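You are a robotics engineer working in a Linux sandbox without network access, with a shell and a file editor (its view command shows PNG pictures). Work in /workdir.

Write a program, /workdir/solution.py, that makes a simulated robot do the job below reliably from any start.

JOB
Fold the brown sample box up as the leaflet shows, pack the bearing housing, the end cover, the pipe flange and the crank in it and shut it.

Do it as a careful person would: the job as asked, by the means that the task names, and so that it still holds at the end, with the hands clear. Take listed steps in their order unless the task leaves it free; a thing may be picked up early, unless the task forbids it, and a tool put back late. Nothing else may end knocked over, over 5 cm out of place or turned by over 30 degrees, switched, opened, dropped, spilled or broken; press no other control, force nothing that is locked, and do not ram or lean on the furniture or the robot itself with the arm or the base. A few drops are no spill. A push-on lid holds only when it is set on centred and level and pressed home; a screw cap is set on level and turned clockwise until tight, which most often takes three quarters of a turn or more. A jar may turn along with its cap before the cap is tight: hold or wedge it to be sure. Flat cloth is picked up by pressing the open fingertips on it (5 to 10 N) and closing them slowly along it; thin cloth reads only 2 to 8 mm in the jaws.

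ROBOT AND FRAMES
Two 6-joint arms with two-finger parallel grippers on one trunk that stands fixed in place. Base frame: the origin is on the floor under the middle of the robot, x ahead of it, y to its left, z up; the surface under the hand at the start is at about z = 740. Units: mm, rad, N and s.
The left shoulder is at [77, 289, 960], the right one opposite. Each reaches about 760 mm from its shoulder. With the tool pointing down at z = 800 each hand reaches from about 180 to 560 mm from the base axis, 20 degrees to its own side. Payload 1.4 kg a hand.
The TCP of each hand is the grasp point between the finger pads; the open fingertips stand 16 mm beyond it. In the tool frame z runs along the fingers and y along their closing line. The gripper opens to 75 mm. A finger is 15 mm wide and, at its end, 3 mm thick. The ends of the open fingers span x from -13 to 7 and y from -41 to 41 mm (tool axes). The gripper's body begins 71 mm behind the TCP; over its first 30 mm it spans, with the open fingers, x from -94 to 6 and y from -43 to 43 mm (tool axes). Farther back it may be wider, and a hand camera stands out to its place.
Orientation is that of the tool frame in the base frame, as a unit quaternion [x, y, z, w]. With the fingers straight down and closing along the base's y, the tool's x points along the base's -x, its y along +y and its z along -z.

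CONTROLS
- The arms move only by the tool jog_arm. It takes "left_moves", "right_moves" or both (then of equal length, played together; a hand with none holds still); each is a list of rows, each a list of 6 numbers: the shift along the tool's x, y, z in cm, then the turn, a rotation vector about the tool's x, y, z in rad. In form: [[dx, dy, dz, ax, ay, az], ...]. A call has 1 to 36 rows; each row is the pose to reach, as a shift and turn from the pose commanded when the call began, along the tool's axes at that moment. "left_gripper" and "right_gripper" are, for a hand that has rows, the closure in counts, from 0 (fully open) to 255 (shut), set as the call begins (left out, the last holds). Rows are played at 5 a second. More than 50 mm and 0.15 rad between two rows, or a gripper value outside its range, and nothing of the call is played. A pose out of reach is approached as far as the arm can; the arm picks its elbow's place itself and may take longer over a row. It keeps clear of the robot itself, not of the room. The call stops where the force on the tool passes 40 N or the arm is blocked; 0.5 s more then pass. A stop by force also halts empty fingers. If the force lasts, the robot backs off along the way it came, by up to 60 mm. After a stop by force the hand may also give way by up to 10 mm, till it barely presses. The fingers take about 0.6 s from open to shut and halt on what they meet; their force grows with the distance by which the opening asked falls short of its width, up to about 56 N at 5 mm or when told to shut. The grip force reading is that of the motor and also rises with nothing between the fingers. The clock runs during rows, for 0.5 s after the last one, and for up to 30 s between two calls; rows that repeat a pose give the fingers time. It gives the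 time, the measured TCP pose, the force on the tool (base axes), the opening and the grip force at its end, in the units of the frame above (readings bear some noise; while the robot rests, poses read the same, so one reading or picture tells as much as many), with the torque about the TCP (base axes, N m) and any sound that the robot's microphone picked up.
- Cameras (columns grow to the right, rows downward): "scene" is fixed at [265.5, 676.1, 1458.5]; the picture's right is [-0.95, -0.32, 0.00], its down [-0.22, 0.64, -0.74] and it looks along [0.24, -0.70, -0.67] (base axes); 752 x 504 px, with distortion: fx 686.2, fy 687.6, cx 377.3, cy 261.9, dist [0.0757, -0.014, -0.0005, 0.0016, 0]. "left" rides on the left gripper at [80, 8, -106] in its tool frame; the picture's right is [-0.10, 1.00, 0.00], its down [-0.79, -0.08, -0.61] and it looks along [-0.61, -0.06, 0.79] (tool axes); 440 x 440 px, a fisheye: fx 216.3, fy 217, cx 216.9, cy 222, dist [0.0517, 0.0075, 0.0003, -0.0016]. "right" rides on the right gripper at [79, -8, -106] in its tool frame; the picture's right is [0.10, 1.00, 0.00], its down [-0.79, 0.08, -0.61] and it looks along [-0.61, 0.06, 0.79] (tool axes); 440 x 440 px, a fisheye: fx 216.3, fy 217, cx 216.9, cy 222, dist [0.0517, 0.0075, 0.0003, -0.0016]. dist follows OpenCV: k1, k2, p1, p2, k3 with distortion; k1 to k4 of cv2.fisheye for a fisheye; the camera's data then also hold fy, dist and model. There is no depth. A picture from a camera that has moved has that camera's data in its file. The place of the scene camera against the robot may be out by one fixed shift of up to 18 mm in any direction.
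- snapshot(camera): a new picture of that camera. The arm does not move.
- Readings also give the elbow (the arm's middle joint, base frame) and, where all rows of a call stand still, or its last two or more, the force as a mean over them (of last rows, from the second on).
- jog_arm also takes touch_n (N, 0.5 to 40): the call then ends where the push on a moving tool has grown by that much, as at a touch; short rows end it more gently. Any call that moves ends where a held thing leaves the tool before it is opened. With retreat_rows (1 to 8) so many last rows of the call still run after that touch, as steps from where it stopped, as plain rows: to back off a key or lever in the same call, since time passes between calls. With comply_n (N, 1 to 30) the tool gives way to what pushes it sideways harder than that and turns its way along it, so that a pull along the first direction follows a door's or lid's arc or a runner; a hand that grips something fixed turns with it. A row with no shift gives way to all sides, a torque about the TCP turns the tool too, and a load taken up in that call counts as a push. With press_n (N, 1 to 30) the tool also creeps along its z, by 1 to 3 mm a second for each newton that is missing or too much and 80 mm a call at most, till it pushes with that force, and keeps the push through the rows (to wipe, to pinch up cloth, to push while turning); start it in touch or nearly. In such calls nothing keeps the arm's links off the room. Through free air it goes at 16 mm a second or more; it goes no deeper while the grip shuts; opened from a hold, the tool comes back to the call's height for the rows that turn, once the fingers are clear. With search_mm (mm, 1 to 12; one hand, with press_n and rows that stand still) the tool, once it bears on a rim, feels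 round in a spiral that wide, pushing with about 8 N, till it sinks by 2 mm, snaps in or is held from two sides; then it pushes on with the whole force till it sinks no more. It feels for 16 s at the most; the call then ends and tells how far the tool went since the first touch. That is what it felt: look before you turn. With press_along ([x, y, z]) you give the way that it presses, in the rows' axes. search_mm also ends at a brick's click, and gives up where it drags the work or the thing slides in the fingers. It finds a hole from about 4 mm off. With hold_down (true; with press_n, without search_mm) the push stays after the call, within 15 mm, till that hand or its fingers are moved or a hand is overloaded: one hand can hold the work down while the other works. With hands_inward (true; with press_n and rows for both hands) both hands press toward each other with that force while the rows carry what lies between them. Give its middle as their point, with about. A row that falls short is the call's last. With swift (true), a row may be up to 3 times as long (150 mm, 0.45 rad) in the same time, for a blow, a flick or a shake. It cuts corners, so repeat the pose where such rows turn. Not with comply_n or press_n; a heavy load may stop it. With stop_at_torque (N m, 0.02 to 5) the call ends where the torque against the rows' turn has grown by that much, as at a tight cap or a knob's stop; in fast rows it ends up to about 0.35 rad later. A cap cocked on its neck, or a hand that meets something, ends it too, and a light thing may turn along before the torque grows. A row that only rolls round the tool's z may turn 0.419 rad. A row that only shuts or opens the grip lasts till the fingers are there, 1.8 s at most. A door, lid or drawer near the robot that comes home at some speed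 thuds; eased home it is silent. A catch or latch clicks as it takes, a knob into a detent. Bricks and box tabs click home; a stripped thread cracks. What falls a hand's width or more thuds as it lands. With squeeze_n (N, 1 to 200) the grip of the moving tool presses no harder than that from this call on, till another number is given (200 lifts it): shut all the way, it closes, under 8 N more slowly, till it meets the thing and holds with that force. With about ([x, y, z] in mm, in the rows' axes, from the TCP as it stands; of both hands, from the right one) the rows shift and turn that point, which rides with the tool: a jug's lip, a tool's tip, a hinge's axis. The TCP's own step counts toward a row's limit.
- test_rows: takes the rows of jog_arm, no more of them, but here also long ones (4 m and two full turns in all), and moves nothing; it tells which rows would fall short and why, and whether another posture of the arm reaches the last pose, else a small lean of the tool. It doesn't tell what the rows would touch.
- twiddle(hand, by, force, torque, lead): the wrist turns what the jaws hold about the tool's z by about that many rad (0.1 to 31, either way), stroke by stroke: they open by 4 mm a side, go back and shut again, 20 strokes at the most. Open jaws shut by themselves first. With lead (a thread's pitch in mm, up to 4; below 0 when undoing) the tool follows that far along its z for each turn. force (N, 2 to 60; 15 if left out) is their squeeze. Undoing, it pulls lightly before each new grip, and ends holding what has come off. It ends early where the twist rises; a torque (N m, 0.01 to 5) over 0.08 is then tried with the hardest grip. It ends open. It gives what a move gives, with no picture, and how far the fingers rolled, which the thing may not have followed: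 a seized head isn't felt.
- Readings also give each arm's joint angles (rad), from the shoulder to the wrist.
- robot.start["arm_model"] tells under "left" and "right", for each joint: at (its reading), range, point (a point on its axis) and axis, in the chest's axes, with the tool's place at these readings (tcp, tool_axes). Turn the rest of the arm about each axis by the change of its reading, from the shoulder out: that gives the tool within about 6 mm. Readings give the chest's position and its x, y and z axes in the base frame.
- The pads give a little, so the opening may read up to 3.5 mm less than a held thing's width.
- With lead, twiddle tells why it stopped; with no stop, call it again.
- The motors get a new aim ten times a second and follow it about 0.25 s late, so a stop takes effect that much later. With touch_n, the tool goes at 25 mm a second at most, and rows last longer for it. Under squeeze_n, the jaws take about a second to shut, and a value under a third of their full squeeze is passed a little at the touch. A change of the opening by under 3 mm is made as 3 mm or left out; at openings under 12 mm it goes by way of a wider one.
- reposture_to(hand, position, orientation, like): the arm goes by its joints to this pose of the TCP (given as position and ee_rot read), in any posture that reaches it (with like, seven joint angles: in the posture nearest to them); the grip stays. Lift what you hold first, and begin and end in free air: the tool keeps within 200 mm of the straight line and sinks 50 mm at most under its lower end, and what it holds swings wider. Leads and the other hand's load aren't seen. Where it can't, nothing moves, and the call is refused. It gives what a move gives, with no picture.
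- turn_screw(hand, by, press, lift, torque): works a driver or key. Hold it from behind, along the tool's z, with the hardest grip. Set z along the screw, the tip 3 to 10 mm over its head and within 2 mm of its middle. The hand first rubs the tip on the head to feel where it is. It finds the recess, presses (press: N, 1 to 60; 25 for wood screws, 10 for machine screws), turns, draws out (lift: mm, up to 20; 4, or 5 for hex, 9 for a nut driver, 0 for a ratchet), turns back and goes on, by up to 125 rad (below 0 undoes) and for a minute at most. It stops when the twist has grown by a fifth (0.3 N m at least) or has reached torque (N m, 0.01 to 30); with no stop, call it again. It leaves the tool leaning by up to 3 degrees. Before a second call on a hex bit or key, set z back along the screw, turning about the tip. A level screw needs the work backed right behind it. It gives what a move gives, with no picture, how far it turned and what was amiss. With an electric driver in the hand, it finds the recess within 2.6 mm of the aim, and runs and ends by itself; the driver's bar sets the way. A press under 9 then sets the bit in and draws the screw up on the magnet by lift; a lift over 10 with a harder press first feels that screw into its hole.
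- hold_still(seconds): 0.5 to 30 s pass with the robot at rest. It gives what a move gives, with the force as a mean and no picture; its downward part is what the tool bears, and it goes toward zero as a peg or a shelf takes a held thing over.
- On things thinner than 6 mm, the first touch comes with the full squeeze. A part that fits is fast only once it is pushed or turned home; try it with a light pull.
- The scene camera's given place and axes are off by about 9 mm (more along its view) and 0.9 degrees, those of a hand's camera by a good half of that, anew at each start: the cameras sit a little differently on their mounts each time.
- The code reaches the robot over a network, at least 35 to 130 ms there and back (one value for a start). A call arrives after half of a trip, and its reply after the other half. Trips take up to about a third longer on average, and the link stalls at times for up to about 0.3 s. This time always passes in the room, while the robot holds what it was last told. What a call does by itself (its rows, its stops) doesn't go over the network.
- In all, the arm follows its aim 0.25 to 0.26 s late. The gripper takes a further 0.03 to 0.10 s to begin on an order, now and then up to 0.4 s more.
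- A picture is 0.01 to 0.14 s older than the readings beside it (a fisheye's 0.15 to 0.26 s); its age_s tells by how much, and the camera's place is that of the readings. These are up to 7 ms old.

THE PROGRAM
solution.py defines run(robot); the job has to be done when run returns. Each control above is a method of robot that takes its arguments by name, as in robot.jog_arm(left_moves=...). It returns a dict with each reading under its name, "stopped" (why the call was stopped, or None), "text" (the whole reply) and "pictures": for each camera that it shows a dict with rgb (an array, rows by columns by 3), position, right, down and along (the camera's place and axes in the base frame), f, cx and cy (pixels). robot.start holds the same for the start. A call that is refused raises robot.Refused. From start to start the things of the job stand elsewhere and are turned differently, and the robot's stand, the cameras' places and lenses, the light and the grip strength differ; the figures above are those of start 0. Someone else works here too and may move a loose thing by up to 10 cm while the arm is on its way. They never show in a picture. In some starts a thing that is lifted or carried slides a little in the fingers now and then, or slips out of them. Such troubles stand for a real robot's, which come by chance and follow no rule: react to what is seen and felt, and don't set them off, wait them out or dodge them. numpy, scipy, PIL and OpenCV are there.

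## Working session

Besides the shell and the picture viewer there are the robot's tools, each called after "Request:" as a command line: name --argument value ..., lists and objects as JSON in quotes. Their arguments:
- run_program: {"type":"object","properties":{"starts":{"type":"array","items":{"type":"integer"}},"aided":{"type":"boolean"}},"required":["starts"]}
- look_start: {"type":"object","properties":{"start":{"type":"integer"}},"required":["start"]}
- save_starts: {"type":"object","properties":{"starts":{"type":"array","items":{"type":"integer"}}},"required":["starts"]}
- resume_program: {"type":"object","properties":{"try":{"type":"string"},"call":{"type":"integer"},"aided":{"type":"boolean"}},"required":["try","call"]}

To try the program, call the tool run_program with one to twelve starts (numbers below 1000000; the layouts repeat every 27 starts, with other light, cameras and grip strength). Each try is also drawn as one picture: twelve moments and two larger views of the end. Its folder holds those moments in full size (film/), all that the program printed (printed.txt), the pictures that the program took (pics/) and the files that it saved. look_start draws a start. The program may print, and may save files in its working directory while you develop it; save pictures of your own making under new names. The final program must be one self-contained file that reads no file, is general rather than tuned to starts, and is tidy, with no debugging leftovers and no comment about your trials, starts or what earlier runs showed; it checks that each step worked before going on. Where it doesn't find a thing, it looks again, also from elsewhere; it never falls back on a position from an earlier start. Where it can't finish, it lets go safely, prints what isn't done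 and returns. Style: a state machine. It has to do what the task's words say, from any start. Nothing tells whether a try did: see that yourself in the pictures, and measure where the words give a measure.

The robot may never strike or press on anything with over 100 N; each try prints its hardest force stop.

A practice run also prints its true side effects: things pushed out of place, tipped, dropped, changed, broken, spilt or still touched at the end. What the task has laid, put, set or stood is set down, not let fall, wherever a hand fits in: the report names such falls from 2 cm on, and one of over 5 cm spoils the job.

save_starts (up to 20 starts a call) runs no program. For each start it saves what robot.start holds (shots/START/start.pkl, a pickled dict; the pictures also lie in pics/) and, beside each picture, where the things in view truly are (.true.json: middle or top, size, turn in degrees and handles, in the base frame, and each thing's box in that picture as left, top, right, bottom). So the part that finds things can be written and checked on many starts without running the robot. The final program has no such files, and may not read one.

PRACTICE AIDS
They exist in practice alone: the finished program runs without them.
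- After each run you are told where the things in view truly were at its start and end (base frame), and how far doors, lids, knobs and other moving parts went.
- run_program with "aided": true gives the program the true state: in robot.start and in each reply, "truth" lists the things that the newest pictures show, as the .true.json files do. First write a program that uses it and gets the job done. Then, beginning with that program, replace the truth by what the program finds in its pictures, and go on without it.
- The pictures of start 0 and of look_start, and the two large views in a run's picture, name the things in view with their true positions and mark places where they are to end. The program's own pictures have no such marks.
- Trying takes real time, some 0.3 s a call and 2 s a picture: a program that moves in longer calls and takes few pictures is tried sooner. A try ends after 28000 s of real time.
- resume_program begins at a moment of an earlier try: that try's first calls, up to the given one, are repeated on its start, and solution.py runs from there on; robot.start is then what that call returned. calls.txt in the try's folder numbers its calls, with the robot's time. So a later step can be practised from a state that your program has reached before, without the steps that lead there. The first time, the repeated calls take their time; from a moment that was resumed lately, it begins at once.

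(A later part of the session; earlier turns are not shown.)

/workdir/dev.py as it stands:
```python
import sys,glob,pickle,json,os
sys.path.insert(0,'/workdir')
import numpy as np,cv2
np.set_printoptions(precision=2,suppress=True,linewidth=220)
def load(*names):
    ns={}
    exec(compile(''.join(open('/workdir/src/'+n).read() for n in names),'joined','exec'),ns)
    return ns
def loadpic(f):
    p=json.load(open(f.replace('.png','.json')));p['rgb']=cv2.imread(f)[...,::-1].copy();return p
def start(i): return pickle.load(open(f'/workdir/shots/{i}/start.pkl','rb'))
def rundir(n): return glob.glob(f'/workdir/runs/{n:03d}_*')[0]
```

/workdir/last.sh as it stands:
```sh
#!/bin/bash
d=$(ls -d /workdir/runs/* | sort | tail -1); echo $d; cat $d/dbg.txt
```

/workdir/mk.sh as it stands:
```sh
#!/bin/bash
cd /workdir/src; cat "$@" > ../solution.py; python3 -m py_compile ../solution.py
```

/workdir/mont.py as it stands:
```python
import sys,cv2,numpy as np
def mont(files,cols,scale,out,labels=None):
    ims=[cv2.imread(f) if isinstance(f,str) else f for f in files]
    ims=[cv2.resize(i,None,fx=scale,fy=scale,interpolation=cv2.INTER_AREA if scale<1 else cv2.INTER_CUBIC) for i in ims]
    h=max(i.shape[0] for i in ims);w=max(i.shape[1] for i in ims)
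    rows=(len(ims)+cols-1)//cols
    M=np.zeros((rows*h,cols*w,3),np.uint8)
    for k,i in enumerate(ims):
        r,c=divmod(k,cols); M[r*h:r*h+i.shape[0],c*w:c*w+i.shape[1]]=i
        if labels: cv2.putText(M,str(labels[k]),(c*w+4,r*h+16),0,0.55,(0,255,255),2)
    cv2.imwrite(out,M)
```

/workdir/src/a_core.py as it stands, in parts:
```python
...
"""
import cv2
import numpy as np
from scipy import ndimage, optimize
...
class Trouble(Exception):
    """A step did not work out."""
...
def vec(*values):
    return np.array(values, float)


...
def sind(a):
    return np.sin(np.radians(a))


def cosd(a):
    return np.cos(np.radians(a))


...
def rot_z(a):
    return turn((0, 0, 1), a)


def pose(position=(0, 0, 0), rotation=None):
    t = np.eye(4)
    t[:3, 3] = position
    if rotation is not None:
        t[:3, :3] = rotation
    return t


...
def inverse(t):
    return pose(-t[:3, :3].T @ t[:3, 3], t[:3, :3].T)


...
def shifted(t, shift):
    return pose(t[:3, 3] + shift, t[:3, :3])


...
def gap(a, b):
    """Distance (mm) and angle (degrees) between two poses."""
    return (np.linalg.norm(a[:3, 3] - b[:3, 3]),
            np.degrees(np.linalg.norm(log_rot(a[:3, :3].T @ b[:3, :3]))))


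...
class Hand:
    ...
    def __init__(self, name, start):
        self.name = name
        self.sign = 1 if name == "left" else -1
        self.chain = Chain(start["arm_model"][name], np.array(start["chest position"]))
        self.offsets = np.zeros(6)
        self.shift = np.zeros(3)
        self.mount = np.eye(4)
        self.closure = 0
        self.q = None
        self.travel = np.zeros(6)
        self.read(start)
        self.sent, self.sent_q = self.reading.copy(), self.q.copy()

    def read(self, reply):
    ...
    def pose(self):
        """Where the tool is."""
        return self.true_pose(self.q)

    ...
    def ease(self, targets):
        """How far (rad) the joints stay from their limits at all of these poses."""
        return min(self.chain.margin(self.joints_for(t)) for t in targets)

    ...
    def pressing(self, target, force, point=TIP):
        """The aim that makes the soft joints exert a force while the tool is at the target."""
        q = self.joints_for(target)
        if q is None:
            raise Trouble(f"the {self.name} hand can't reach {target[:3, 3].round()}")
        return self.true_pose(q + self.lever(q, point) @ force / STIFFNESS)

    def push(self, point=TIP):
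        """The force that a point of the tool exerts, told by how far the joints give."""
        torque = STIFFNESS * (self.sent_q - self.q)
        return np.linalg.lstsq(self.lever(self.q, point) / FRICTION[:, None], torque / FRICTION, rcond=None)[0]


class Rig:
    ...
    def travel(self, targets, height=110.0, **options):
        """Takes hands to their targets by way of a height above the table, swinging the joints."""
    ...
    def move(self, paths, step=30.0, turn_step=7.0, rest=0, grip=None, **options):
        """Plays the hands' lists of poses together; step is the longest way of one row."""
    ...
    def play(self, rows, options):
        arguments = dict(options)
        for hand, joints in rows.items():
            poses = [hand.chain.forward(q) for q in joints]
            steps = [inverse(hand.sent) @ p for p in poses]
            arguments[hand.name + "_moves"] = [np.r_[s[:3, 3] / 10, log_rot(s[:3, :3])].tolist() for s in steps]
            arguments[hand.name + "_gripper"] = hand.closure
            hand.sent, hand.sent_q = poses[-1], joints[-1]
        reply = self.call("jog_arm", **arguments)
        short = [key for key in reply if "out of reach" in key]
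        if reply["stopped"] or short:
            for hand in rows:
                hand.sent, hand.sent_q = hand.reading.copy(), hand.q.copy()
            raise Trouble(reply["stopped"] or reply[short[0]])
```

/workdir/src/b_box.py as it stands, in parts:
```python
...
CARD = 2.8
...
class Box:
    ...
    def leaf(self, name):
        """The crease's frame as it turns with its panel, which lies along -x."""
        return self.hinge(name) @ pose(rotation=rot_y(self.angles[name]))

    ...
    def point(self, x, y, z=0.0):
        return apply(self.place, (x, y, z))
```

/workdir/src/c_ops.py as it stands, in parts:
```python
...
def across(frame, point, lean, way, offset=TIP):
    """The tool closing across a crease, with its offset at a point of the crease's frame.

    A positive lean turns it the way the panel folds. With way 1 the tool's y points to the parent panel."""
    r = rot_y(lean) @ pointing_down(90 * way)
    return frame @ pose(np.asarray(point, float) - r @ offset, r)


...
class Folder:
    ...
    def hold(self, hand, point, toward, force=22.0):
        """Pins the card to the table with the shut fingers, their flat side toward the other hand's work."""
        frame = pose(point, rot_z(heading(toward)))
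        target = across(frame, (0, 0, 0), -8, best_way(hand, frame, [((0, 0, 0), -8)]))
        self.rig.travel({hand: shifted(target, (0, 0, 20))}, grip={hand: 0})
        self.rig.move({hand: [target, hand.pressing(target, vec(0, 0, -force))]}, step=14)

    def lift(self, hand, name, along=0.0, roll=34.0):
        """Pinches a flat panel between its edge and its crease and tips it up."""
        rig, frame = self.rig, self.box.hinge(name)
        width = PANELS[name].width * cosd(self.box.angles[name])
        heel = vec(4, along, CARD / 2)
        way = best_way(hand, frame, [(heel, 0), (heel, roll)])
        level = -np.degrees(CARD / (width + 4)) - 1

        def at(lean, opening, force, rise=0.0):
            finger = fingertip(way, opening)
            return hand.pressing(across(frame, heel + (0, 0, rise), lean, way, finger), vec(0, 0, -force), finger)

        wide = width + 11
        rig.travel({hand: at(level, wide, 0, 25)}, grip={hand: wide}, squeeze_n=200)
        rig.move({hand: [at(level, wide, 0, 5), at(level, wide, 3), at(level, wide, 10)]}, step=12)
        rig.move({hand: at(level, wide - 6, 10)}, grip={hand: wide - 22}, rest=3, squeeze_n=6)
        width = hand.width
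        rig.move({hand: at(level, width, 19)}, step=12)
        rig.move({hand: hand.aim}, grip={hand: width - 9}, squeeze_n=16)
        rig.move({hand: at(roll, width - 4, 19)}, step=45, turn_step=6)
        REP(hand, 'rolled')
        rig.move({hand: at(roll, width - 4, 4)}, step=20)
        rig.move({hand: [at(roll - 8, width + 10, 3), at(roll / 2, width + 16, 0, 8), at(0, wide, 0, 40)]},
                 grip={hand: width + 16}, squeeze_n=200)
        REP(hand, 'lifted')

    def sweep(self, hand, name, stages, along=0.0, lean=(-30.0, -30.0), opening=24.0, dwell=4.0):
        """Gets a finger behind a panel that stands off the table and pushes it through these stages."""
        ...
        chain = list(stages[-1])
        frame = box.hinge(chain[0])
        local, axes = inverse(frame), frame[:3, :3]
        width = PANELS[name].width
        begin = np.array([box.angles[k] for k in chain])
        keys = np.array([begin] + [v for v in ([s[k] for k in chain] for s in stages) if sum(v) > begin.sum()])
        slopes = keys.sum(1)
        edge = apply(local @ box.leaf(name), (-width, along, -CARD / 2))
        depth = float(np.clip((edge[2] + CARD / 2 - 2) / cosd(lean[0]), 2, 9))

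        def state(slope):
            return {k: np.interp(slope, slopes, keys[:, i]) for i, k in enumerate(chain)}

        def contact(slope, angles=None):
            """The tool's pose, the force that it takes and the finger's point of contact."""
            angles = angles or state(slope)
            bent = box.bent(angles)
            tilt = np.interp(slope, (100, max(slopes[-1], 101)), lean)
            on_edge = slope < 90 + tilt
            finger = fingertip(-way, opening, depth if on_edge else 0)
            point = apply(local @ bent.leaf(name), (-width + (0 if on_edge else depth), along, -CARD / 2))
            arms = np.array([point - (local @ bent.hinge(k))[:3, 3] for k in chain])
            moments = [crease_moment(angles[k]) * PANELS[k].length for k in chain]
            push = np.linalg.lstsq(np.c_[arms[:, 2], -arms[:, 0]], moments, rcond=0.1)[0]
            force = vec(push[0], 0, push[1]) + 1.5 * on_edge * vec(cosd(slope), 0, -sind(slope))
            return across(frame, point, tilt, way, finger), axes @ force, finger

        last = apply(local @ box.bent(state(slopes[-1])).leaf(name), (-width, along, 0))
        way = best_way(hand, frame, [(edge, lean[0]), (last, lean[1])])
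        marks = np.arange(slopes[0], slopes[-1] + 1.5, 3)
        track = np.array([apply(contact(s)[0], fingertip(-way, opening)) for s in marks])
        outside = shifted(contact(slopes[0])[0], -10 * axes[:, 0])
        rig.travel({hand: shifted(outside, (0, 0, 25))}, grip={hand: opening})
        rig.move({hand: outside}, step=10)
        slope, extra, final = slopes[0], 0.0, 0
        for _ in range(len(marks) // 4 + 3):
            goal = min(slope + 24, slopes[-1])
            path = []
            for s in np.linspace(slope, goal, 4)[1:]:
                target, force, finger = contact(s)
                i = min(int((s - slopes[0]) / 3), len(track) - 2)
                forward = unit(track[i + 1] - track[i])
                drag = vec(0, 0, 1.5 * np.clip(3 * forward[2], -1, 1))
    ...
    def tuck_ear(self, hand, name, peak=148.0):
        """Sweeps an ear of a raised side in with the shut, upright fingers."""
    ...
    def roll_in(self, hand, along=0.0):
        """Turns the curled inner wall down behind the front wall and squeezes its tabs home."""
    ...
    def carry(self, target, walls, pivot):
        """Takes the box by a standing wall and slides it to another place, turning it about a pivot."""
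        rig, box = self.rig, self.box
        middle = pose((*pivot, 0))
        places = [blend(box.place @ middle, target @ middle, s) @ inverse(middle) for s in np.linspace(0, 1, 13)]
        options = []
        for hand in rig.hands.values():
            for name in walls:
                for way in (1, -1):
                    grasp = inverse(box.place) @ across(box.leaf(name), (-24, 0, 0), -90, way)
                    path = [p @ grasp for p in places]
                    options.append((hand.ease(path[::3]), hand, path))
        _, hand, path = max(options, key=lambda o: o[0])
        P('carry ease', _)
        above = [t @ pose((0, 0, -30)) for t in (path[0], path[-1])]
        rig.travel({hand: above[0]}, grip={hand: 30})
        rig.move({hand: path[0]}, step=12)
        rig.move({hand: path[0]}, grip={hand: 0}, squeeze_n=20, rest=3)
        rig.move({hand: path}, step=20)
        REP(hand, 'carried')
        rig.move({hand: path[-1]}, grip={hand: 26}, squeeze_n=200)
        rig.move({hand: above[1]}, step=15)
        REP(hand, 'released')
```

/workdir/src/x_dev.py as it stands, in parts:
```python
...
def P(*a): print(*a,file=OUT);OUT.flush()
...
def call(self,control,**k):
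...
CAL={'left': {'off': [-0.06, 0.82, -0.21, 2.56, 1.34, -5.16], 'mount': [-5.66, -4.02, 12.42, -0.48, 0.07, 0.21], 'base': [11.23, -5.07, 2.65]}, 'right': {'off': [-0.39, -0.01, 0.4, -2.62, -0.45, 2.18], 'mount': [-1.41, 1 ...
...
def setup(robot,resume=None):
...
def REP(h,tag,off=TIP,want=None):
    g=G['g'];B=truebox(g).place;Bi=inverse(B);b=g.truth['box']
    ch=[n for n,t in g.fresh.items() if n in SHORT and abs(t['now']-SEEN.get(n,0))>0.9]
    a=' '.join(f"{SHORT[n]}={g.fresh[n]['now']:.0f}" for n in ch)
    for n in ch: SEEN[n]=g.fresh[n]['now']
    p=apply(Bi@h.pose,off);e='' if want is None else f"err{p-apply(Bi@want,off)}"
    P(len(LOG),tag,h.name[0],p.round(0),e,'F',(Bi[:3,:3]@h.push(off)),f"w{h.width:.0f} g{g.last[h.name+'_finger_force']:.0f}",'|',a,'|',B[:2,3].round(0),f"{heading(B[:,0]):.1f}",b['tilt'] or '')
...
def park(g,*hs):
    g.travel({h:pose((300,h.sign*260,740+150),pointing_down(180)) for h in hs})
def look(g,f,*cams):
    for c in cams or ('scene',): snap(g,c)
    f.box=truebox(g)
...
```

View /workdir/start0/pics/000_scene.png

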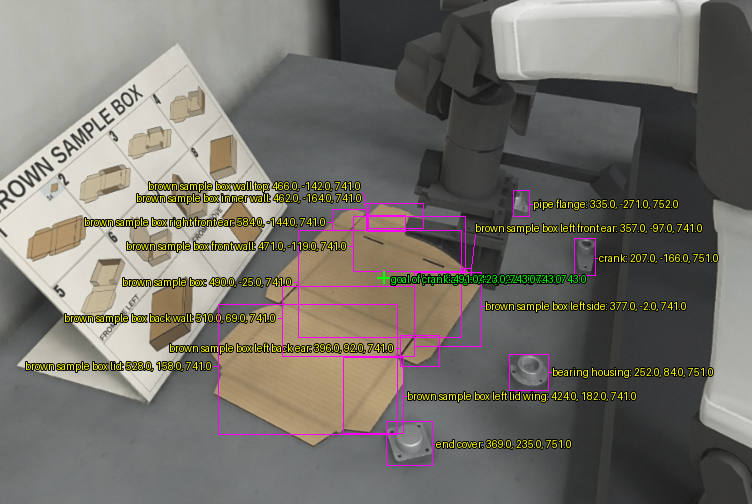

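```bash
cd /workdir; python3 - <<'E'
s=open('src/a_core.py').read()
old=s[s.index("        reply = self.call(\"jog_arm\", **arguments)"):]
new='''        reply = self.call("jog_arm", **arguments)
        stop = reply["stopped"] or next((reply[key] for key in reply if "out of reach" in key), None)
        if not stop:
            return
        for hand in rows:
            hand.sent, hand.sent_q = hand.reading.copy(), hand.q.copy()
        if "left the tool" not in stop or any(hand.load for hand in rows):
            raise Trouble(stop)
        row = int(re.search(r"row (\\d+)|$", stop)[1] or 1)
        self.play({hand: joints[row - 1:] for hand, joints in rows.items()}, options)
'''
s=s.replace(old,new).replace("import cv2\n","import re\n\nimport cv2\n").replace("        self.closure = 0\n","        self.closure = 0\n        self.load = None\n")
open('src/a_core.py','w').write(s)
s=open('src/c_ops.py').read()
s=s.replace("rig.move({hand: at(roll, width - 4, 4)}, step=20)","rig.move({hand: at(roll, width - 4, 4)}, step=20, grip={hand: width})")
open('src/c_ops.py','w').write(s)
E
cat > src/e1.py <<'E'
VERBOSE=False
def experiment(robot):
    global VERBOSE
    g=setup(robot,(18,52));L,R=g.left,g.right
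    f=Folder(g,None);look(g,f,'scene')
    for h,o,side in ((R,L,'right'),):
        n=side+' side'
        f.lift(h,n,along=-30*h.sign);look(g,f,side)
        f.hold(o,f.box.point(72*h.sign,0,CARD),f.box.place[:3,0]*-h.sign);look(g,f,side)
        f.sweep(h,n,[{n:141}]);look(g,f,side)
        for e in (' front ear',' back ear'):
            f.tuck_ear(h,side+e);look(g,f,side)
        f.sweep(h,n,[{n:92}],dwell=0);look(g,f,side)
        park(g,L,R);look(g,f,'scene')
    f.carry(pose((400,-55,740),rot_z(0)),('left side','right side'),(0,65));park(g,L,R);look(g,f,'scene','right')
    VERBOSE=True
    f.lift(R,'inner wall');look(g,f,'right')
    f.hold(L,f.box.point(0,70,CARD),-f.box.place[:3,1]);look(g,f,'right')
    S=lambda a,b,c:{'front wall':a,'wall top':b,'inner wall':c}
    f.sweep(R,'inner wall',[S(45,12,18),S(90,22,20),S(90,60,56),S(80,80,76)],lean=(-30,10));look(g,f,'right','scene')
    f.roll_in(R);look(g,f,'right','scene')
E
./mk.sh a_core.py b_box.py c_ops.py x_dev.py e1.py
```

```text
(no output)
```

Request:
resume_program --try "018_start3" --call 52 --aided true

```text
start 3: the program ran to its end; ended at 143 s after 24 calls; force stops 1, the hardest at 40 N; side effects: sb right front ear is still touched; picture: runs/019_start3/film.png
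truly, at the start (base frame, mm): brown sample box middle [411.0, -25.0, 741.0], turned -83.0 degrees; bearing housing middle [277.0, 190.0, 751.0], turned -87.0 degrees; brown sample box inside top [413.0, -25.0, 743.0], turned -83.0 degrees; end cover middle [433.0, 278.0, 751.0], turned 3.0 degrees; pipe flange middle [459.0, -294.0, 752.0], turned -11.0 degrees; crank middle [296.0, -242.0, 751.0], turned 163.0 degrees; brown sample box right front ear middle [330.0, -153.0, 741.0], turned to 0.0 degrees (shut 90.0, open 0.0); brown sample box wall top middle [293.0, -40.0, 741.0], turned to 0.0 degrees (shut 90.0, open 0.0); brown sample box inner wall middle [271.0, -43.0, 741.0], turned to 0.0 degrees (shut 90.0, open 0.0); brown sample box front wall middle [316.0, -38.0, 741.0], turned to -0.0 degrees (shut 90.0, open 0.0); brown sample box right side middle [426.0, -140.0, 741.0], turned to 0.0 degrees (shut 90.0, open 0.0); brown sample box left front ear middle [299.0, 77.0, 741.0], turned to 0.0 degrees (shut 90.0, open 0.0); brown sample box left side middle [396.0, 90.0, 741.0], turned to 0.0 degrees (shut 90.0, open 0.0); brown sample box right back ear middle [521.0, -127.0, 741.0], turned to 0.0 degrees (shut 90.0, open 0.0); brown sample box back wall middle [507.0, -12.0, 741.0], turned to -0.0 degrees (shut 90.0, open 0.0); brown sample box left back ear middle [491.0, 102.0, 741.0], turned to 0.0 degrees (shut 90.0, open 0.0)
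truly, at the end (base frame, mm): brown sample box middle [379.0, -9.0, 741.0], turned -87.0 degrees; bearing housing middle [277.0, 190.0, 751.0], turned -87.0 degrees; brown sample box inside top [381.0, -9.0, 743.0], turned -87.0 degrees; end cover middle [433.0, 278.0, 751.0], turned 3.0 degrees; pipe flange middle [459.0, -294.0, 752.0], turned -11.0 degrees; crank middle [296.0, -242.0, 751.0], turned 163.0 degrees; brown sample box left side middle [375.0, 91.0, 761.0], turned to 81.1 degrees (shut 90.0, open 0.0); brown sample box right front ear middle [287.0, -129.0, 744.0], turned to -0.6 degrees (shut 90.0, open 0.0); brown sample box left front ear middle [298.0, 64.0, 764.0], turned to 78.5 degrees (shut 90.0, open 0.0); brown sample box left back ear middle [453.0, 72.0, 764.0], turned to 80.2 degrees (shut 90.0, open 0.0); brown sample box right side middle [385.0, -125.0, 744.0], turned to 8.7 degrees (shut 90.0, open 0.0); brown sample box front wall middle [283.0, -13.0, 742.0], turned to 0.1 degrees (shut 90.0, open 0.0); brown sample box back wall middle [476.0, -5.0, 741.0], turned to -0.0 degrees (shut 90.0, open 0.0); brown sample box wall top middle [260.0, -14.0, 742.0], turned to -0.0 degrees (shut 90.0, open 0.0); brown sample box inner wall middle [238.0, -15.0, 742.0], turned to -0.0 degrees (shut 90.0, open 0.0); brown sample box right back ear middle [480.0, -120.0, 745.0], turned to 0.2 degrees (shut 90.0, open 0.0)
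truly, parts that move: brown sample box right front ear turns from 90 (shut) to 0 (open) degrees: 0 at the start, -0.6 to 0 on the way, -0.6 at the end; brown sample box wall top turns from 90 (shut) to 0 (open) degrees: 0 at the start, 0 to 0 on the way, -0 at the end; brown sample box inner wall turns from 90 (shut) to 0 (open) degrees: 0 at the start, 0 to 0 on the way, -0 at the end; brown sample box front wall turns from 90 (shut) to 0 (open) degrees: -0 at the start, -0 to 0.2 on the way, 0.1 at the end; brown sample box right side turns from 90 (shut) to 0 (open) degrees: 0 at the start, 0 to 38.6 on the way, 8.7 at the end; brown sample box left front ear turns from 90 (shut) to 0 (open) degrees: 0 at the start, -7.3 to 137.6 on the way, 78.5 at the end; brown sample box left side turns from 90 (shut) to 0 (open) degrees: 0 at the start, 0 to 137.7 on the way, 81.1 at the end; brown sample box right back ear turns from 90 (shut) to 0 (open) degrees: 0 at the start, 0 to 0.2 on the way, 0.2 at the end
```

```bash
cd /workdir; ./last.sh
```

```text
/workdir/runs/019_start3
59 rolled r [110. -32.  12.]  F [ -0.1   0.4 -17.1] w35 g16 | RS=39 LF=78 LS=81 LB=80 | [380. -13.] -85.9 
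61 lifted r [119. -31.  41.]  F [-0.   0.2  0.9] w55 g0 | RS=12 | [380.  -9.] -86.2 
72 peak 141 r [73. -2. 18.] err[-0.4 -1.9 -3.9] F [-0.4 -0.2 -1.4] w25 g0 | RS=16 | [380.  -9.] -86.4 
73 swept r [106.  -3.  70.]  F [0.8 0.1 1.2] w25 g0 |  | [380.  -9.] -86.4 
Traceback (most recent call last):
  File "solution.py", line 684, in run
    try: experiment(robot)
         ~~~~~~~~~~^^^^^^^
  File "solution.py", line 704, in experiment
    f.tuck_ear(h,side+e);look(g,f,side)
    ~~~~~~~~~~^^^^^^^^^^
  File "solution.py", line 555, in tuck_ear
    self.rig.move({hand: poses}, step=12)
    ~~~~~~~~~~~~~^^^^^^^^^^^^^^^^^^^^^^^^
  File "solution.py", line 311, in move
    self.play({h: r[first:first + 36] for h, r in rows.items()}, options)
    ~~~~~~~~~^^^^^^^^^^^^^^^^^^^^^^^^^^^^^^^^^^^^^^^^^^^^^^^^^^^^^^^^^^^^
  File "solution.py", line 328, in play
    raise Trouble(stop)
<run_path>.Trouble: stopped in row 5 (right hand): the force on the tool passed its limit at 40 N (the readings are from after the stop); the commanded pose is now the measured one
```

```bash
cd /workdir; cat > lg.py <<'E'
from dev import *
def show(run,a,b,hand):
    ns=load('a_core.py','b_box.py','c_ops.py'); 
    L=pickle.load(open(rundir(run)+'/log.pkl','rb'))
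    import re
    src=open('src/x_dev.py').read(); CAL=eval(re.search(r"CAL=(.*)",src)[1])
    st=start(3); h=ns['Hand'](hand,st); h.offsets=np.radians(CAL[hand]['off']);h.shift=np.array(CAL[hand]['base'])
    for i in range(a,min(b,len(L))):
        l=L[i]; h.q=l['q'][hand];h.sent_q=l['sent'][hand]
        print(i+1,l['name'],'tip',ns['apply'](h.pose,ns['TIP']).round(1),'aim',ns['apply'](h.aim,ns['TIP']).round(1),'F',h.push().round(1),l['r'].get(hand+'_gripper_width'),l['r'].get('stopped'))
if __name__=='__main__': show(int(sys.argv[1]),int(sys.argv[2]),int(sys.argv[3]),sys.argv[4])
E
python3 lg.py 19 52 75 right; python3 lg.py 18 22 34 left; ls runs/019_start3/pics
```

```text
53 snapshot tip [ 300.1 -258.4  872.5] aim [ 300. -260.  874.] F [ 0.2 -0.2  1.1] None None
54 jog_arm tip [ 359.4 -132.2  765.8] aim [ 358.7 -130.5  765.7] F [-0.2  0.2 -0.2] 49.6 None
55 jog_arm tip [ 357.4 -134.8  739.4] aim [ 351.6 -144.4  721.7] F [ 0.  -0.4 -9.7] 49.5 None
56 jog_arm tip [ 357.4 -131.7  739.8] aim [ 351.5 -141.   721.9] F [-0.  -0.4 -9.7] 38.9 None
57 jog_arm tip [ 357.2 -132.1  739. ] aim [ 344.3 -150.3  705.7] F [ -0.1  -0.9 -18.7] 38.9 None
58 jog_arm tip [ 357.6 -131.9  739.6] aim [ 344.3 -150.3  705.7] F [ -0.1  -0.9 -19.1] 38.6 None
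59 jog_arm tip [ 356.4 -125.8  752. ] aim [363.9 -94.9 693.6] F [  0.4   0.1 -17.1] 34.9 None
60 jog_arm tip [ 356.9 -129.2  754.9] aim [ 359.3 -114.9  739.8] F [ 0.   1.4 -3.7] 38.6 None
61 jog_arm tip [ 357.6 -130.2  781.1] aim [ 358.7 -130.6  782.8] F [0.2 0.  0.9] 54.6 None
62 snapshot tip [ 357.6 -130.2  781.1] aim [ 358.7 -130.6  782.8] F [0.2 0.  0.9] None None
63 jog_arm tip [ 356.9 -130.6  780.8] aim [ 358.7 -130.6  782.8] F [0.2 0.1 1.1] 54.6 None
64 jog_arm tip [ 356.9 -130.6  780.8] aim [ 358.7 -130.6  782.8] F [0.2 0.1 1.1] 54.6 None
65 snapshot tip [ 356.9 -130.6  780.8] aim [ 358.7 -130.6  782.8] F [0.2 0.1 1.1] None None
66 jog_arm tip [ 390.6 -138.3  776. ] aim [ 388.3 -139.4  773. ] F [ 0.2  0.4 -0.6] 24.7 None
67 jog_arm tip [ 389.6 -139.3  750.5] aim [ 388.3 -139.4  748. ] F [ 0.   0.5 -0.7] 24.7 None
68 jog_arm tip [ 387.1 -111.4  770.9] aim [ 388.4 -108.7  775.1] F [0.2 0.2 1.3] 24.7 None
69 jog_arm tip [384.4 -91.5 783. ] aim [386.5 -89.5 786.4] F [ 0.  -0.   0.2] 24.7 None
70 jog_arm tip [382.7 -76.1 772.5] aim [382.3 -75.5 770.4] F [-0.1  0.6 -1.2] 24.7 None
71 jog_arm tip [382.  -71.2 764.4] aim [381.  -71.1 761.2] F [-0.2  0.5 -1.4] 24.7 None
72 hold_still tip [382.  -71.2 764.4] aim [381.  -71.1 761.2] F [-0.2  0.5 -1.4] 24.7 None
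73 jog_arm tip [ 383.6 -114.9  810. ] aim [ 386.8 -115.4  812.7] F [ 0.1 -0.8  1.2] 24.7 None
74 snapshot tip [ 383.6 -114.9  810. ] aim [ 386.8 -115.4  812.7] F [ 0.1 -0.8  1.2] None None
75 jog_arm tip [ 295.7 -155.2  765.2] aim [ 295.1 -156.5  763.5] F [ 0.3 -0.2 -1.5] 0.0 None
23 jog_arm tip [374.9 120.3 776.1] aim [372.9 120.5 773.3] F [-0.  -0.7 -1. ] 24.0 None
24 jog_arm tip [374.2 121.2 750.3] aim [372.9 120.5 748.3] F [ 0.  -0.9 -1.2] 24.0 None
25 jog_arm tip [373.5 108.6 761.1] aim [379.4  89.1 775.4] F [ 0.1 -4.   0.8] 24.5 None
26 jog_arm tip [374.5 105.1 766.6] aim [380.8  76.6 785.9] F [ 0.3 -6.3  0.8] 24.5 None
27 jog_arm tip [374.9  91.8 779.5] aim [384.7  60.8 799.9] F [ 1.  -7.9  0.2] 24.5 None
28 jog_arm tip [376.9  71.6 782.8] aim [382.9  49.9 793.3] F [ 0.4 -6.  -0.9] 24.5 None
29 jog_arm tip [378.1  55.4 774.6] aim [377.7  48.7 770.4] F [ 0.1 -3.7 -3.9] 24.0 None
30 jog_arm tip [378.1  53.  771.4] aim [375.3  50.4 759.2] F [ 0.3 -4.4 -7.3] 24.0 None
31 jog_arm tip [378.3  52.5 771.1] aim [375.3  50.  759.1] F [ 0.3 -4.4 -7.2] 24.0 None
32 jog_arm tip [377.8  52.1 770.6] aim [375.3  49.6 758.9] F [ 0.3 -4.3 -6.9] 24.0 None
33 hold_still tip [378.2  52.  770.7] aim [375.3  49.6 758.9] F [ 0.3 -4.3 -6.8] 24.0 None
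34 jog_arm tip [371.7  97.6 808.3] aim [374.5  97.4 811.1] F [0.1 0.8 1.3] 24.0 None
068_scene.json
068_scene.png
069_scene.json
069_scene.png
080_right.json
080_right.png
084_right.json
084_right.png
095_right.json
095_right.png
```

```bash
cd /workdir; python3 - <<'E'
s=open('src/c_ops.py').read()
s=s.replace("""        REP(hand, 'rolled')
""","""        rig.call("hold_still", seconds=2)
        REP(hand, 'rolled')
""")
s=s.replace("np.clip((edge[2] + CARD / 2 - 2) / cosd(lean[0]), 2, 9)","np.clip((edge[2] + CARD / 2 - 0.5) / cosd(lean[0]), 2, 10)")
s=s.replace("force = vec(push[0], 0, push[1]) + 1.5 * on_edge * vec(cosd(slope), 0, -sind(slope))","force = vec(push[0], 0, push[1]) + np.interp(slope, (25, 60), (4, 0)) * vec(cosd(slope), 0, -sind(slope))")
s=s.replace("""        outside = shifted(contact(slopes[0])[0], -10 * axes[:, 0])
        rig.travel({hand: shifted(outside, (0, 0, 25))}, grip={hand: opening})
        rig.move({hand: outside}, step=10)
""","""        first, _, finger = contact(slopes[0])
        outside = shifted(first, -10 * axes[:, 0])
        rig.travel({hand: shifted(outside, (0, 0, 25))}, grip={hand: opening})
        rig.move({hand: [hand.pressing(outside, vec(0, 0, -1.5), finger),
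                         hand.pressing(first, axes @ vec(4 * (slopes[0] < 45), 0, -0.5), finger)]}, step=10)
        if VERBOSE: REP(hand, 'engaged', finger, first)
""")
open('src/c_ops.py','w').write(s)
E
sed -i 's/^VERBOSE=False/VERBOSE=True/' src/e1.py; ./mk.sh a_core.py b_box.py c_ops.py x_dev.py e1.py
```

```text
(no output)
```

Request:
resume_program --try "018_start3" --call 52 --aided true

```text
start 3: the program ran to its end; ended at 189 s after 41 calls; force stops 0; side effects: none; picture: runs/020_start3/film.png
truly, at the start (base frame, mm): brown sample box middle [411.0, -25.0, 741.0], turned -83.0 degrees; bearing housing middle [277.0, 190.0, 751.0], turned -87.0 degrees; brown sample box inside top [413.0, -25.0, 743.0], turned -83.0 degrees; end cover middle [433.0, 278.0, 751.0], turned 3.0 degrees; pipe flange middle [459.0, -294.0, 752.0], turned -11.0 degrees; crank middle [296.0, -242.0, 751.0], turned 163.0 degrees; brown sample box right front ear middle [330.0, -153.0, 741.0], turned to 0.0 degrees (shut 90.0, open 0.0); brown sample box wall top middle [293.0, -40.0, 741.0], turned to 0.0 degrees (shut 90.0, open 0.0); brown sample box inner wall middle [271.0, -43.0, 741.0], turned to 0.0 degrees (shut 90.0, open 0.0); brown sample box front wall middle [316.0, -38.0, 741.0], turned to -0.0 degrees (shut 90.0, open 0.0); brown sample box right side middle [426.0, -140.0, 741.0], turned to 0.0 degrees (shut 90.0, open 0.0); brown sample box left front ear middle [299.0, 77.0, 741.0], turned to 0.0 degrees (shut 90.0, open 0.0); brown sample box left side middle [396.0, 90.0, 741.0], turned to 0.0 degrees (shut 90.0, open 0.0); brown sample box right back ear middle [521.0, -127.0, 741.0], turned to 0.0 degrees (shut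 90.0, open 0.0); brown sample box back wall middle [507.0, -12.0, 741.0], turned to -0.0 degrees (shut 90.0, open 0.0); brown sample box left back ear middle [491.0, 102.0, 741.0], turned to 0.0 degrees (shut 90.0, open 0.0)
truly, at the end (base frame, mm): brown sample box middle [377.0, -1.0, 741.0], turned -86.0 degrees; bearing housing middle [277.0, 190.0, 751.0], turned -87.0 degrees; brown sample box inside top [379.0, -1.0, 743.0], turned -86.0 degrees; end cover middle [433.0, 278.0, 751.0], turned 3.0 degrees; pipe flange middle [459.0, -294.0, 752.0], turned -11.0 degrees; crank middle [296.0, -242.0, 751.0], turned 163.0 degrees; brown sample box right front ear middle [304.0, -83.0, 766.0], turned to 78.6 degrees (shut 90.0, open 0.0); brown sample box left side middle [371.0, 99.0, 761.0], turned to 78.7 degrees (shut 90.0, open 0.0); brown sample box right side middle [383.0, -102.0, 761.0], turned to 77.3 degrees (shut 90.0, open 0.0); brown sample box left front ear middle [294.0, 71.0, 765.0], turned to 78.4 degrees (shut 90.0, open 0.0); brown sample box left back ear middle [449.0, 82.0, 765.0], turned to 80.1 degrees (shut 90.0, open 0.0); brown sample box right back ear middle [458.0, -75.0, 765.0], turned to 81.6 degrees (shut 90.0, open 0.0); brown sample box front wall middle [281.0, -7.0, 742.0], turned to 0.0 degrees (shut 90.0, open 0.0); brown sample box wall top middle [258.0, -9.0, 742.0], turned to -0.0 degrees (shut 90.0, open 0.0); brown sample box inner wall middle [236.0, -10.0, 742.0], turned to -0.0 degrees (shut 90.0, open 0.0); brown sample box left lid wing middle [560.0, 117.0, 742.0], turned to 0.1 degrees (shut 90.0, open 0.0)
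truly, parts that move: brown sample box right front ear turns from 90 (shut) to 0 (open) degrees: 0 at the start, -0.1 to 137.3 on the way, 78.6 at the end; brown sample box wall top turns from 90 (shut) to 0 (open) degrees: 0 at the start, 0 to 0 on the way, -0 at the end; brown sample box inner wall turns from 90 (shut) to 0 (open) degrees: 0 at the start, 0 to 0 on the way, -0 at the end; brown sample box front wall turns from 90 (shut) to 0 (open) degrees: -0 at the start, -0 to 0.1 on the way, 0 at the end; brown sample box right side turns from 90 (shut) to 0 (open) degrees: 0 at the start, 0 to 134.1 on the way, 77.3 at the end; brown sample box left front ear turns from 90 (shut) to 0 (open) degrees: 0 at the start, 0 to 78.6 on the way, 78.4 at the end; brown sample box left side turns from 90 (shut) to 0 (open) degrees: 0 at the start, 0 to 81.2 on the way, 78.7 at the end; brown sample box right back ear turns from 90 (shut) to 0 (open) degrees: 0 at the start, -0.1 to 142.5 on the way, 81.6 at the end
```

```bash
cd /workdir; ./last.sh
```

```text
/workdir/runs/020_start3
60 rolled r [110. -31.  13.]  F [  0.    0.3 -17.2] w35 g15 | RS=38 LF=78 LS=81 LB=80 | [380. -13.] -85.9 
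62 lifted r [120. -31.  40.]  F [-0.1  0.3  1.2] w56 g0 | RS=16 | [381.  -8.] -86.0 
68 engaged r [134.   1.  14.] err[-0.6  0.9  3.4] F [-4.3 -0.1 -2.6] w25 g2 | RS=18 | [381.  -8.] -86.2 
69 sweep 40 extra 0.0 r [129.   0.  23.] err[ 1.4  0.3 -2.5] F [-3.3 -0.1  1.8] w25 g2 | RS=33 | [381.  -8.] -86.2 
70 sweep 61 extra 0.3 r [116.   1.  26.] err[ 4.   0.6 -0.3] F [-4.8 -0.1  2.6] w25 g3 | RS=47 | [381.  -8.] -86.2 1
71 sweep 79 extra 0.9 r [104.  -0.  30.] err[-0.1 -0.3  0.5] F [-5.5  0.1  1.8] w25 g3 | RS=72 | [381.  -8.] -86.2 
72 sweep 103 extra 0.9 r [89. -0. 30.] err[-2.6  0.1  0.6] F [-5.3 -0.1 -1.5] w25 g2 | RS=101 | [381.  -8.] -86.0 
73 sweep 133 extra 0.3 r [75. -0. 23.] err[-3.3 -0.3 -0.2] F [-3.6 -0.  -4.2] w25 g0 | RS=133 | [381.  -8.] -86.0 
74 peak 139 r [75. -0. 23.] err[-4.  -0.1 -0.2] F [-3.4  0.  -4.3] w25 g0 | RS=134 | [381.  -8.] -86.0 
75 swept r [107.  -3.  67.]  F [0.6 0.2 1.2] w25 g0 | RS=77 | [381.  -8.] -86.0 
79 ear r [ 82. -58.  27.] err[ 0.4 -6.1  0.6] F [ 0.3  1.  -1.4] w0 g40 | RF=137 RS=71 | [381.  -8.] -86.0 
80 ear done r [ 79. -90.  62.]  F [-0.1 -0.1  1.8] w0 g40 | RF=79 | [381.  -8.] -86.0 
84 ear r [87. 59. 27.] err[-1.   7.5 -0.2] F [ 0.2 -0.9  0.3] w0 g41 | RB=142 RS=77 | [381.  -8.] -86.0 
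85 ear done r [83. 86. 63.]  F [ 0.3 -0.1  1.4] w0 g40 | RB=82 RS=72 | [381.  -8.] -86.0 
88 engaged r [108.  -1.  29.] err[ 1.5 -0.9  0.3] F [-0.5  0.1 -0.6] w24 g0 |  | [381.  -8.] -86.0 
89 sweep 92 extra 0.0 r [94. -1. 34.] err[-2.9 -1.4  3.4] F [-4.8  0.1 -2. ] w24 g2 | RS=92 | [381.  -8.] -86.0 
89 peak 93 r [94. -1. 34.] err[-2.9 -1.4  3.4] F [-4.8  0.1 -2. ] w24 g2 |  | [381.  -8.] -86.0 
90 swept r [120.  -3.  58.]  F [1.  0.1 1.5] w24 g0 | RS=77 | [381.  -8.] -86.0 
carry ease -0.3503550182362809
Traceback (most recent call last):
  File "solution.py", line 688, in run
    try: experiment(robot)
         ~~~~~~~~~~^^^^^^^
  File "solution.py", line 711, in experiment
    f.carry(pose((400,-55,740),rot_z(0)),('left side','right side'),(0,65));park(g,L,R);look(g,f,'scene','right')
    ~~~~~~~^^^^^^^^^^^^^^^^^^^^^^^^^^^^^^^^^^^^^^^^^^^^^^^^^^^^^^^^^^^^^^^^
  File "solution.py", line 628, in carry
    rig.travel({hand: above[0]}, grip={hand: 30})
    ~~~~~~~~~~^^^^^^^^^^^^^^^^^^^^^^^^^^^^^^^^^^^
  File "solution.py", line 285, in travel
    raise Trouble(f"the {hand.name} hand can't get to {target[:3, 3].round()}")
<run_path>.Trouble: the left hand can't get to [370. 109. 810.]
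```

```bash
cd /workdir; python3 - <<'E'
s=open('src/c_ops.py').read()
old=s[s.index("        options = []\n        for hand in rig.hands.values():\n            for name in walls:"):s.index("        above = [t @ pose((0, 0, -30))")]
new='''        options = []
        for hand, name, along, way in itertools.product(rig.hands.values(), walls, (0, -30, 30), (1, -1)):
            grasp = inverse(box.place) @ across(box.leaf(name), (-24, along, 0), -90, way)
            path = list(itertools.takewhile(lambda t: hand.ease([t, t @ pose((0, 0, -35))]) > 0.1,
                                            (p @ grasp for p in places)))
            options.append((hand, path))
        hand, path = max(options, key=lambda option: len(option[1]))
        P('carry', hand.name, len(path))
'''
s=s.replace(old,new)
open('src/c_ops.py','w').write(s)
s=open('src/a_core.py').read()
s=s.replace("import re\n","import itertools\nimport re\n")
open('src/a_core.py','w').write(s)
E
tail -3 runs/020_start3/calls.txt
cat > src/e1.py <<'E'
VERBOSE=True
def experiment(robot):
    g=setup(robot,(20,93));L,R=g.left,g.right
    f=Folder(g,None);look(g,f,'scene')
    T=pose((400,-55,740),rot_z(0))
    for _ in range(3):
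        f.carry(T,('left side','right side'),(0,65));park(g,L,R);look(g,f,'scene')
        d=gap(T,f.box.place);P('off',d)
        if d[0]<20 and d[1]<8: break
    f.lift(R,'inner wall');look(g,f,'right')
    f.hold(L,f.box.point(0,70,CARD),-f.box.place[:3,1]);look(g,f,'right')
    S=lambda a,b,c:{'front wall':a,'wall top':b,'inner wall':c}
    f.sweep(R,'inner wall',[S(45,12,18),S(90,22,20),S(90,60,56),S(80,80,76)],lean=(-30,10));look(g,f,'right','scene')
    f.roll_in(R);look(g,f,'right','scene')
E
./mk.sh a_core.py b_box.py c_ops.py x_dev.py e1.py
```

```text
91 186.6 s snapshot
92 189.1 s jog_arm
93 189.2 s snapshot
```

Request:
resume_program --try "020_start3" --call 93 --aided true

```text
start 3: the program ran to its end; ended at 307 s after 69 calls; force stops 0; side effects: sb is still touched; picture: runs/021_start3/film.png
truly, at the start (base frame, mm): brown sample box middle [411.0, -25.0, 741.0], turned -83.0 degrees; bearing housing middle [277.0, 190.0, 751.0], turned -87.0 degrees; brown sample box inside top [413.0, -25.0, 743.0], turned -83.0 degrees; end cover middle [433.0, 278.0, 751.0], turned 3.0 degrees; pipe flange middle [459.0, -294.0, 752.0], turned -11.0 degrees; crank middle [296.0, -242.0, 751.0], turned 163.0 degrees; brown sample box right front ear middle [330.0, -153.0, 741.0], turned to 0.0 degrees (shut 90.0, open 0.0); brown sample box wall top middle [293.0, -40.0, 741.0], turned to 0.0 degrees (shut 90.0, open 0.0); brown sample box inner wall middle [271.0, -43.0, 741.0], turned to 0.0 degrees (shut 90.0, open 0.0); brown sample box front wall middle [316.0, -38.0, 741.0], turned to -0.0 degrees (shut 90.0, open 0.0); brown sample box right side middle [426.0, -140.0, 741.0], turned to 0.0 degrees (shut 90.0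, open 0.0); brown sample box left front ear middle [299.0, 77.0, 741.0], turned to 0.0 degrees (shut 90.0, open 0.0); brown sample box left side middle [396.0, 90.0, 741.0], turned to 0.0 degrees (shut 90.0, open 0.0); brown sample box right back ear middle [521.0, -127.0, 741.0], turned to 0.0 degrees (shut 90.0, open 0.0); brown sample box back wall middle [507.0, -12.0, 741.0], turned to -0.0 degrees (shut 90.0, open 0.0); brown sample box left back ear middle [491.0, 102.0, 741.0], turned to 0.0 degrees (shut 90.0, open 0.0)
truly, at the end (base frame, mm): brown sample box middle [401.0, -55.0, 741.0], turned -2.0 degrees; bearing housing middle [261.0, 189.0, 751.0], turned -95.0 degrees; brown sample box inside top [401.0, -53.0, 743.0], turned -2.0 degrees; end cover middle [433.0, 278.0, 751.0], turned 3.0 degrees; pipe flange middle [459.0, -294.0, 752.0], turned -11.0 degrees; crank middle [296.0, -242.0, 751.0], turned 163.0 degrees; brown sample box back wall middle [404.0, 42.0, 741.0], turned to 0.2 degrees (shut 90.0, open 0.0); brown sample box inner wall middle [398.0, -145.0, 795.0], turned to 57.7 degrees (shut 90.0, open 0.0); brown sample box wall top middle [398.0, -155.0, 776.0], turned to 14.9 degrees (shut 90.0, open 0.0); brown sample box front wall middle [398.0, -143.0, 757.0], turned to 54.2 degrees (shut 90.0, open 0.0); brown sample box left back ear middle [325.0, 25.0, 764.0], turned to 80.0 degrees (shut 90.0, open 0.0); brown sample box right back ear middle [482.0, 20.0, 765.0], turned to 81.3 degrees (shut 90.0, open 0.0); brown sample box left front ear middle [322.0, -129.0, 765.0], turned to 80.4 degrees (shut 90.0, open 0.0); brown sample box right front ear middle [476.0, -135.0, 766.0], turned to 78.7 degrees (shut 90.0, open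 0.0); brown sample box lid middle [406.0, 133.0, 742.0], turned to -0.2 degrees (shut 90.0, open 0.0); brown sample box left side middle [301.0, -52.0, 761.0], turned to 80.6 degrees (shut 90.0, open 0.0)
truly, parts that move: brown sample box right front ear turns from 90 (shut) to 0 (open) degrees: 0 at the start, -0.1 to 137.3 on the way, 78.7 at the end; brown sample box wall top turns from 90 (shut) to 0 (open) degrees: 0 at the start, -0.7 to 33.8 on the way, 14.9 at the end; brown sample box inner wall turns from 90 (shut) to 0 (open) degrees: 0 at the start, 0 to 108.8 on the way, 57.7 at the end; brown sample box front wall turns from 90 (shut) to 0 (open) degrees: -0 at the start, -0.4 to 95.4 on the way, 54.2 at the end; brown sample box right side turns from 90 (shut) to 0 (open) degrees: 0 at the start, 0 to 134.1 on the way, 77.4 at the end; brown sample box left front ear turns from 90 (shut) to 0 (open) degrees: 0 at the start, 0 to 115.5 on the way, 80.4 at the end; brown sample box left side turns from 90 (shut) to 0 (open) degrees: 0 at the start, 0 to 81.3 on the way, 80.6 at the end; brown sample box right back ear turns from 90 (shut) to 0 (open) degrees: 0 at the start, -0.1 to 142.5 on the way, 81.3 at the end
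```

```bash
cd /workdir; ./last.sh
```

```text
/workdir/runs/021_start3
carry left 9
98 carried l [-100.   28.   27.]  F [-0.3 -0.2 -0.3] w2 g22 | LS=78 LB=80 LF=78 RB=82 | [385. -51.] -30.1 
100 released l [-111.   29.   52.]  F [-0.2  0.   1. ] w26 g0 | RF=79 | [385. -51.] -30.1 
off (np.float64(15.917653798347358), np.float64(30.13102107973487))
carry left 13
106 carried l [-102.   -1.   26.]  F [-0.4  0.4  0.1] w3 g23 |  | [401. -57.] -1.9 
108 released l [-110.    1.   50.]  F [-0.3 -0.1  1.3] w26 g0 |  | [401. -57.] -1.9 
off (np.float64(2.3907131096504117), np.float64(1.9716928080609637))
117 rolled r [  -1. -135.   12.]  F [  0.2   0.2 -17.2] w34 g14 | I=33 T=6 RS=77 | [401. -59.] -1.8 
119 lifted r [  -1. -144.   41.]  F [0.  0.1 0.8] w52 g0 | I=13 T=-0 RF=77 | [401. -55.] -1.8 
125 engaged r [  -1. -158.    9.] err[-0.9  0.3  0.9] F [-0.2  3.9 -1.4] w25 g1 | I=14 | [401. -55.] -1.8 
126 sweep 37 extra 0.0 r [  -0. -152.   35.] err[-0.1 -1.2 -1.1] F [0.1 2.9 0.8] w25 g2 | I=21 B=2 T=6 F=8 | [401. -55.] -1.8 2
127 sweep 61 extra 0.0 r [   0. -135.   54.] err[ 0.1 -6.2  2.4] F [0.1 3.5 0. ] w25 g1 | I=28 B=6 T=10 F=14 | [401. -54.] -1.9 5
128 sweep 82 extra 0.3 r [   1. -113.   65.] err[ 0.7 -3.   0.1] F [0.  3.8 0.3] w25 g2 | B=2 F=41 | [401. -55.] -1.8 2
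129 sweep 103 extra 0.6 r [  1. -87.  71.] err[ 0.9  1.1 -0.6] F [-0.4  2.5 -0.5] w25 g1 | B=0 I=25 T=9 F=68 LF=83 RF=82 LS=76 | [401. -55.] -1.8 
130 sweep 127 extra 0.6 r [  0. -58.  70.] err[ 0.5  3.6 -0.3] F [-0.3  1.7 -2.7] w24 g1 | F=91 LF=93 RF=93 | [401. -55.] -1.8 
131 sweep 154 extra 0.3 r [  0. -47.  63.] err[0.5 1.1 3.1] F [-0.2  1.8 -6. ] w24 g0 | I=34 T=15 F=95 LF=111 RF=108 | [401. -55.] -1.8 
132 sweep 175 extra 0.6 r [  1. -41.  51.] err[1.2 3.5 1.8] F [-0.2  0.9 -6.3] w24 g0 | I=38 T=34 LF=114 RF=110 | [401. -55.] -1.8 
133 sweep 196 extra 0.9 r [  1. -40.  49.] err[ 1.2  3.6 10.6] F [  0.2   0.7 -11.4] w24 g0 | I=44 T=32 LF=116 RS=74 | [401. -55.] -1.9 
134 sweep 202 extra 2.7 r [  0. -40.  46.] err[ 0.4  4.  11.2] F [  0.2  -0.2 -13.6] w24 g0 | I=50 T=31 LF=112 | [401. -55.] -1.9 
135 sweep 205 extra 4.8 r [  1. -41.  45.] err[ 1.2  3.2 11.6] F [  0.2  -2.1 -15.7] w24 g0 | I=54 T=30 RS=75 LS=75 | [401. -55.] -1.8 
136 sweep 208 extra 5.0 r [  1. -42.  44.] err[ 0.7  3.7 12. ] F [  0.3  -3.2 -15.7] w24 g0 | I=58 LF=111 | [401. -55.] -1.8 
137 sweep 208 extra 5.0 r [  1. -42.  43.] err[ 1.2  3.2 11. ] F [  0.3  -3.1 -15.4] w24 g0 | I=61 T=28 F=94 LS=76 | [401. -55.] -1.8 
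138 sweep 211 extra 5.0 r [  1. -42.  43.] err[ 1.2  4.2 12.1] F [  0.2  -3.5 -15.8] w24 g0 | I=62 RS=77 | [401. -55.] -1.8 
139 sweep 211 extra 5.0 r [  1. -43.  43.] err[ 1.4  3.7 11.8] F [  0.3  -3.4 -15.8] w24 g0 | I=64 RF=109 | [401. -55.] -1.8 
140 sweep 211 extra 5.0 r [  2. -43.  42.] err[ 1.8  3.6 11.3] F [  0.2  -3.4 -15.6] w24 g0 | I=65 RS=78 LS=78 | [401. -55.] -1.8 
141 sweep 214 extra 5.0 r [  2. -43.  41.] err[ 1.5  5.1 12.1] F [  0.1  -3.9 -15.8] w24 g0 | I=66 | [401. -55.] -1.8 
142 sweep 214 extra 5.0 r [  1. -43.  41.] err[ 1.4  4.8 11.9] F [  0.4  -3.7 -16. ] w24 g0 | I=67 F=93 LF=110 | [401. -55.] -1.8 
143 sweep 214 extra 5.0 r [  1. -43.  40.] err[ 1.2  4.5 11.1] F [  0.2  -3.8 -15.5] w24 g0 | I=69 RS=79 LS=79 | [401. -55.] -1.8 
144 sweep 217 extra 5.0 r [  2. -43.  40.] err[ 1.6  5.9 12.2] F [  0.3  -4.2 -16.3] w24 g0 | I=70 RF=107 | [401. -55.] -1.8 
145 sweep 217 extra 5.0 r [  2. -44.  40.] err[ 1.5  5.  12.1] F [  0.3  -4.1 -16.1] w24 g0 | I=72 F=91 RF=105 LF=107 | [401. -55.] -1.8 
146 sweep 217 extra 5.0 r [  2. -45.  39.] err[ 1.7  4.  11.3] F [  0.2  -4.  -15.9] w24 g0 | I=75 RF=104 LF=106 RS=80 LS=81 | [401. -55.] -1.8 
147 peak 196 r [  2. -47.  39.] err[ 1.5  2.8 10.6] F [  0.2  -3.9 -15.5] w24 g0 | I=78 F=89 RF=101 LF=103 | [401. -55.] -1.8 
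148 swept r [  -2. -115.  100.]  F [ 0.2 -0.4  1.4] w24 g0 | I=44 T=15 F=54 LF=81 RS=77 | [401. -55.] -1.8 
152 on top r [  0. -49.  44.]  F [-0.1  0.9 -5.3] w30 g0 | T=25 I=70 F=90 LF=92 RF=93 LS=79 | [401. -55.] -1.8 
153 down r [  1. -47.  42.]  F [ 0.2  2.2 -9.5] w30 g0 | I=72 F=92 LF=98 RF=96 | [401. -55.] -1.8 
154 down r [  0. -47.  40.]  F [  0.4   3.  -13. ] w30 g0 | I=76 | [401. -55.] -1.8 
155 down r [ -0. -48.  38.]  F [  0.6   3.7 -16. ] w30 g0 | I=80 LF=97 RF=95 | [401. -55.] -1.8 
156 down r [ -0. -48.  36.]  F [  0.7   4.1 -17.7] w30 g0 | I=83 | [401. -55.] -1.8 
157 shut r [ -0. -66.  36.]  F [  0.6   3.1 -11.5] w19 g26 | T=18 I=103 F=91 LF=92 RF=92 | [401. -55.] -1.8 
159 let go r [  1. -70.  33.]  F [ 0.2  0.4 -8.5] w30 g0 | T=24 I=100 F=89 RF=90 LF=90 LS=81 | [401. -55.] -1.8 
160 up r [ -4. -75.  68.]  F [ 0.2 -0.3  2.3] w30 g0 | I=58 T=15 F=54 LF=80 RF=79 | [401. -55.] -1.8 
```

```bash
cd /workdir; sed -n 118,126p runs/021_start3/calls.txt; ls runs/021_start3/pics | tail -8; python3 - <<'E'
from mont import mont
import glob
fs=sorted(glob.glob('runs/021_start3/pics/*.png'))[-4:]
mont(fs,2,1.0,'v/a.png',[f[-14:] for f in fs])
E
```

```text
118 242.1 s jog_arm
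119 244.2 s jog_arm
120 244.3 s snapshot
121 246.7 s jog_arm
122 248.9 s jog_arm
123 249.0 s snapshot
124 251.5 s jog_arm
125 253.3 s jog_arm
126 254.8 s jog_arm
183_right.json
183_right.png
184_scene.json
184_scene.png
195_right.json
195_right.png
196_scene.json
196_scene.png
```

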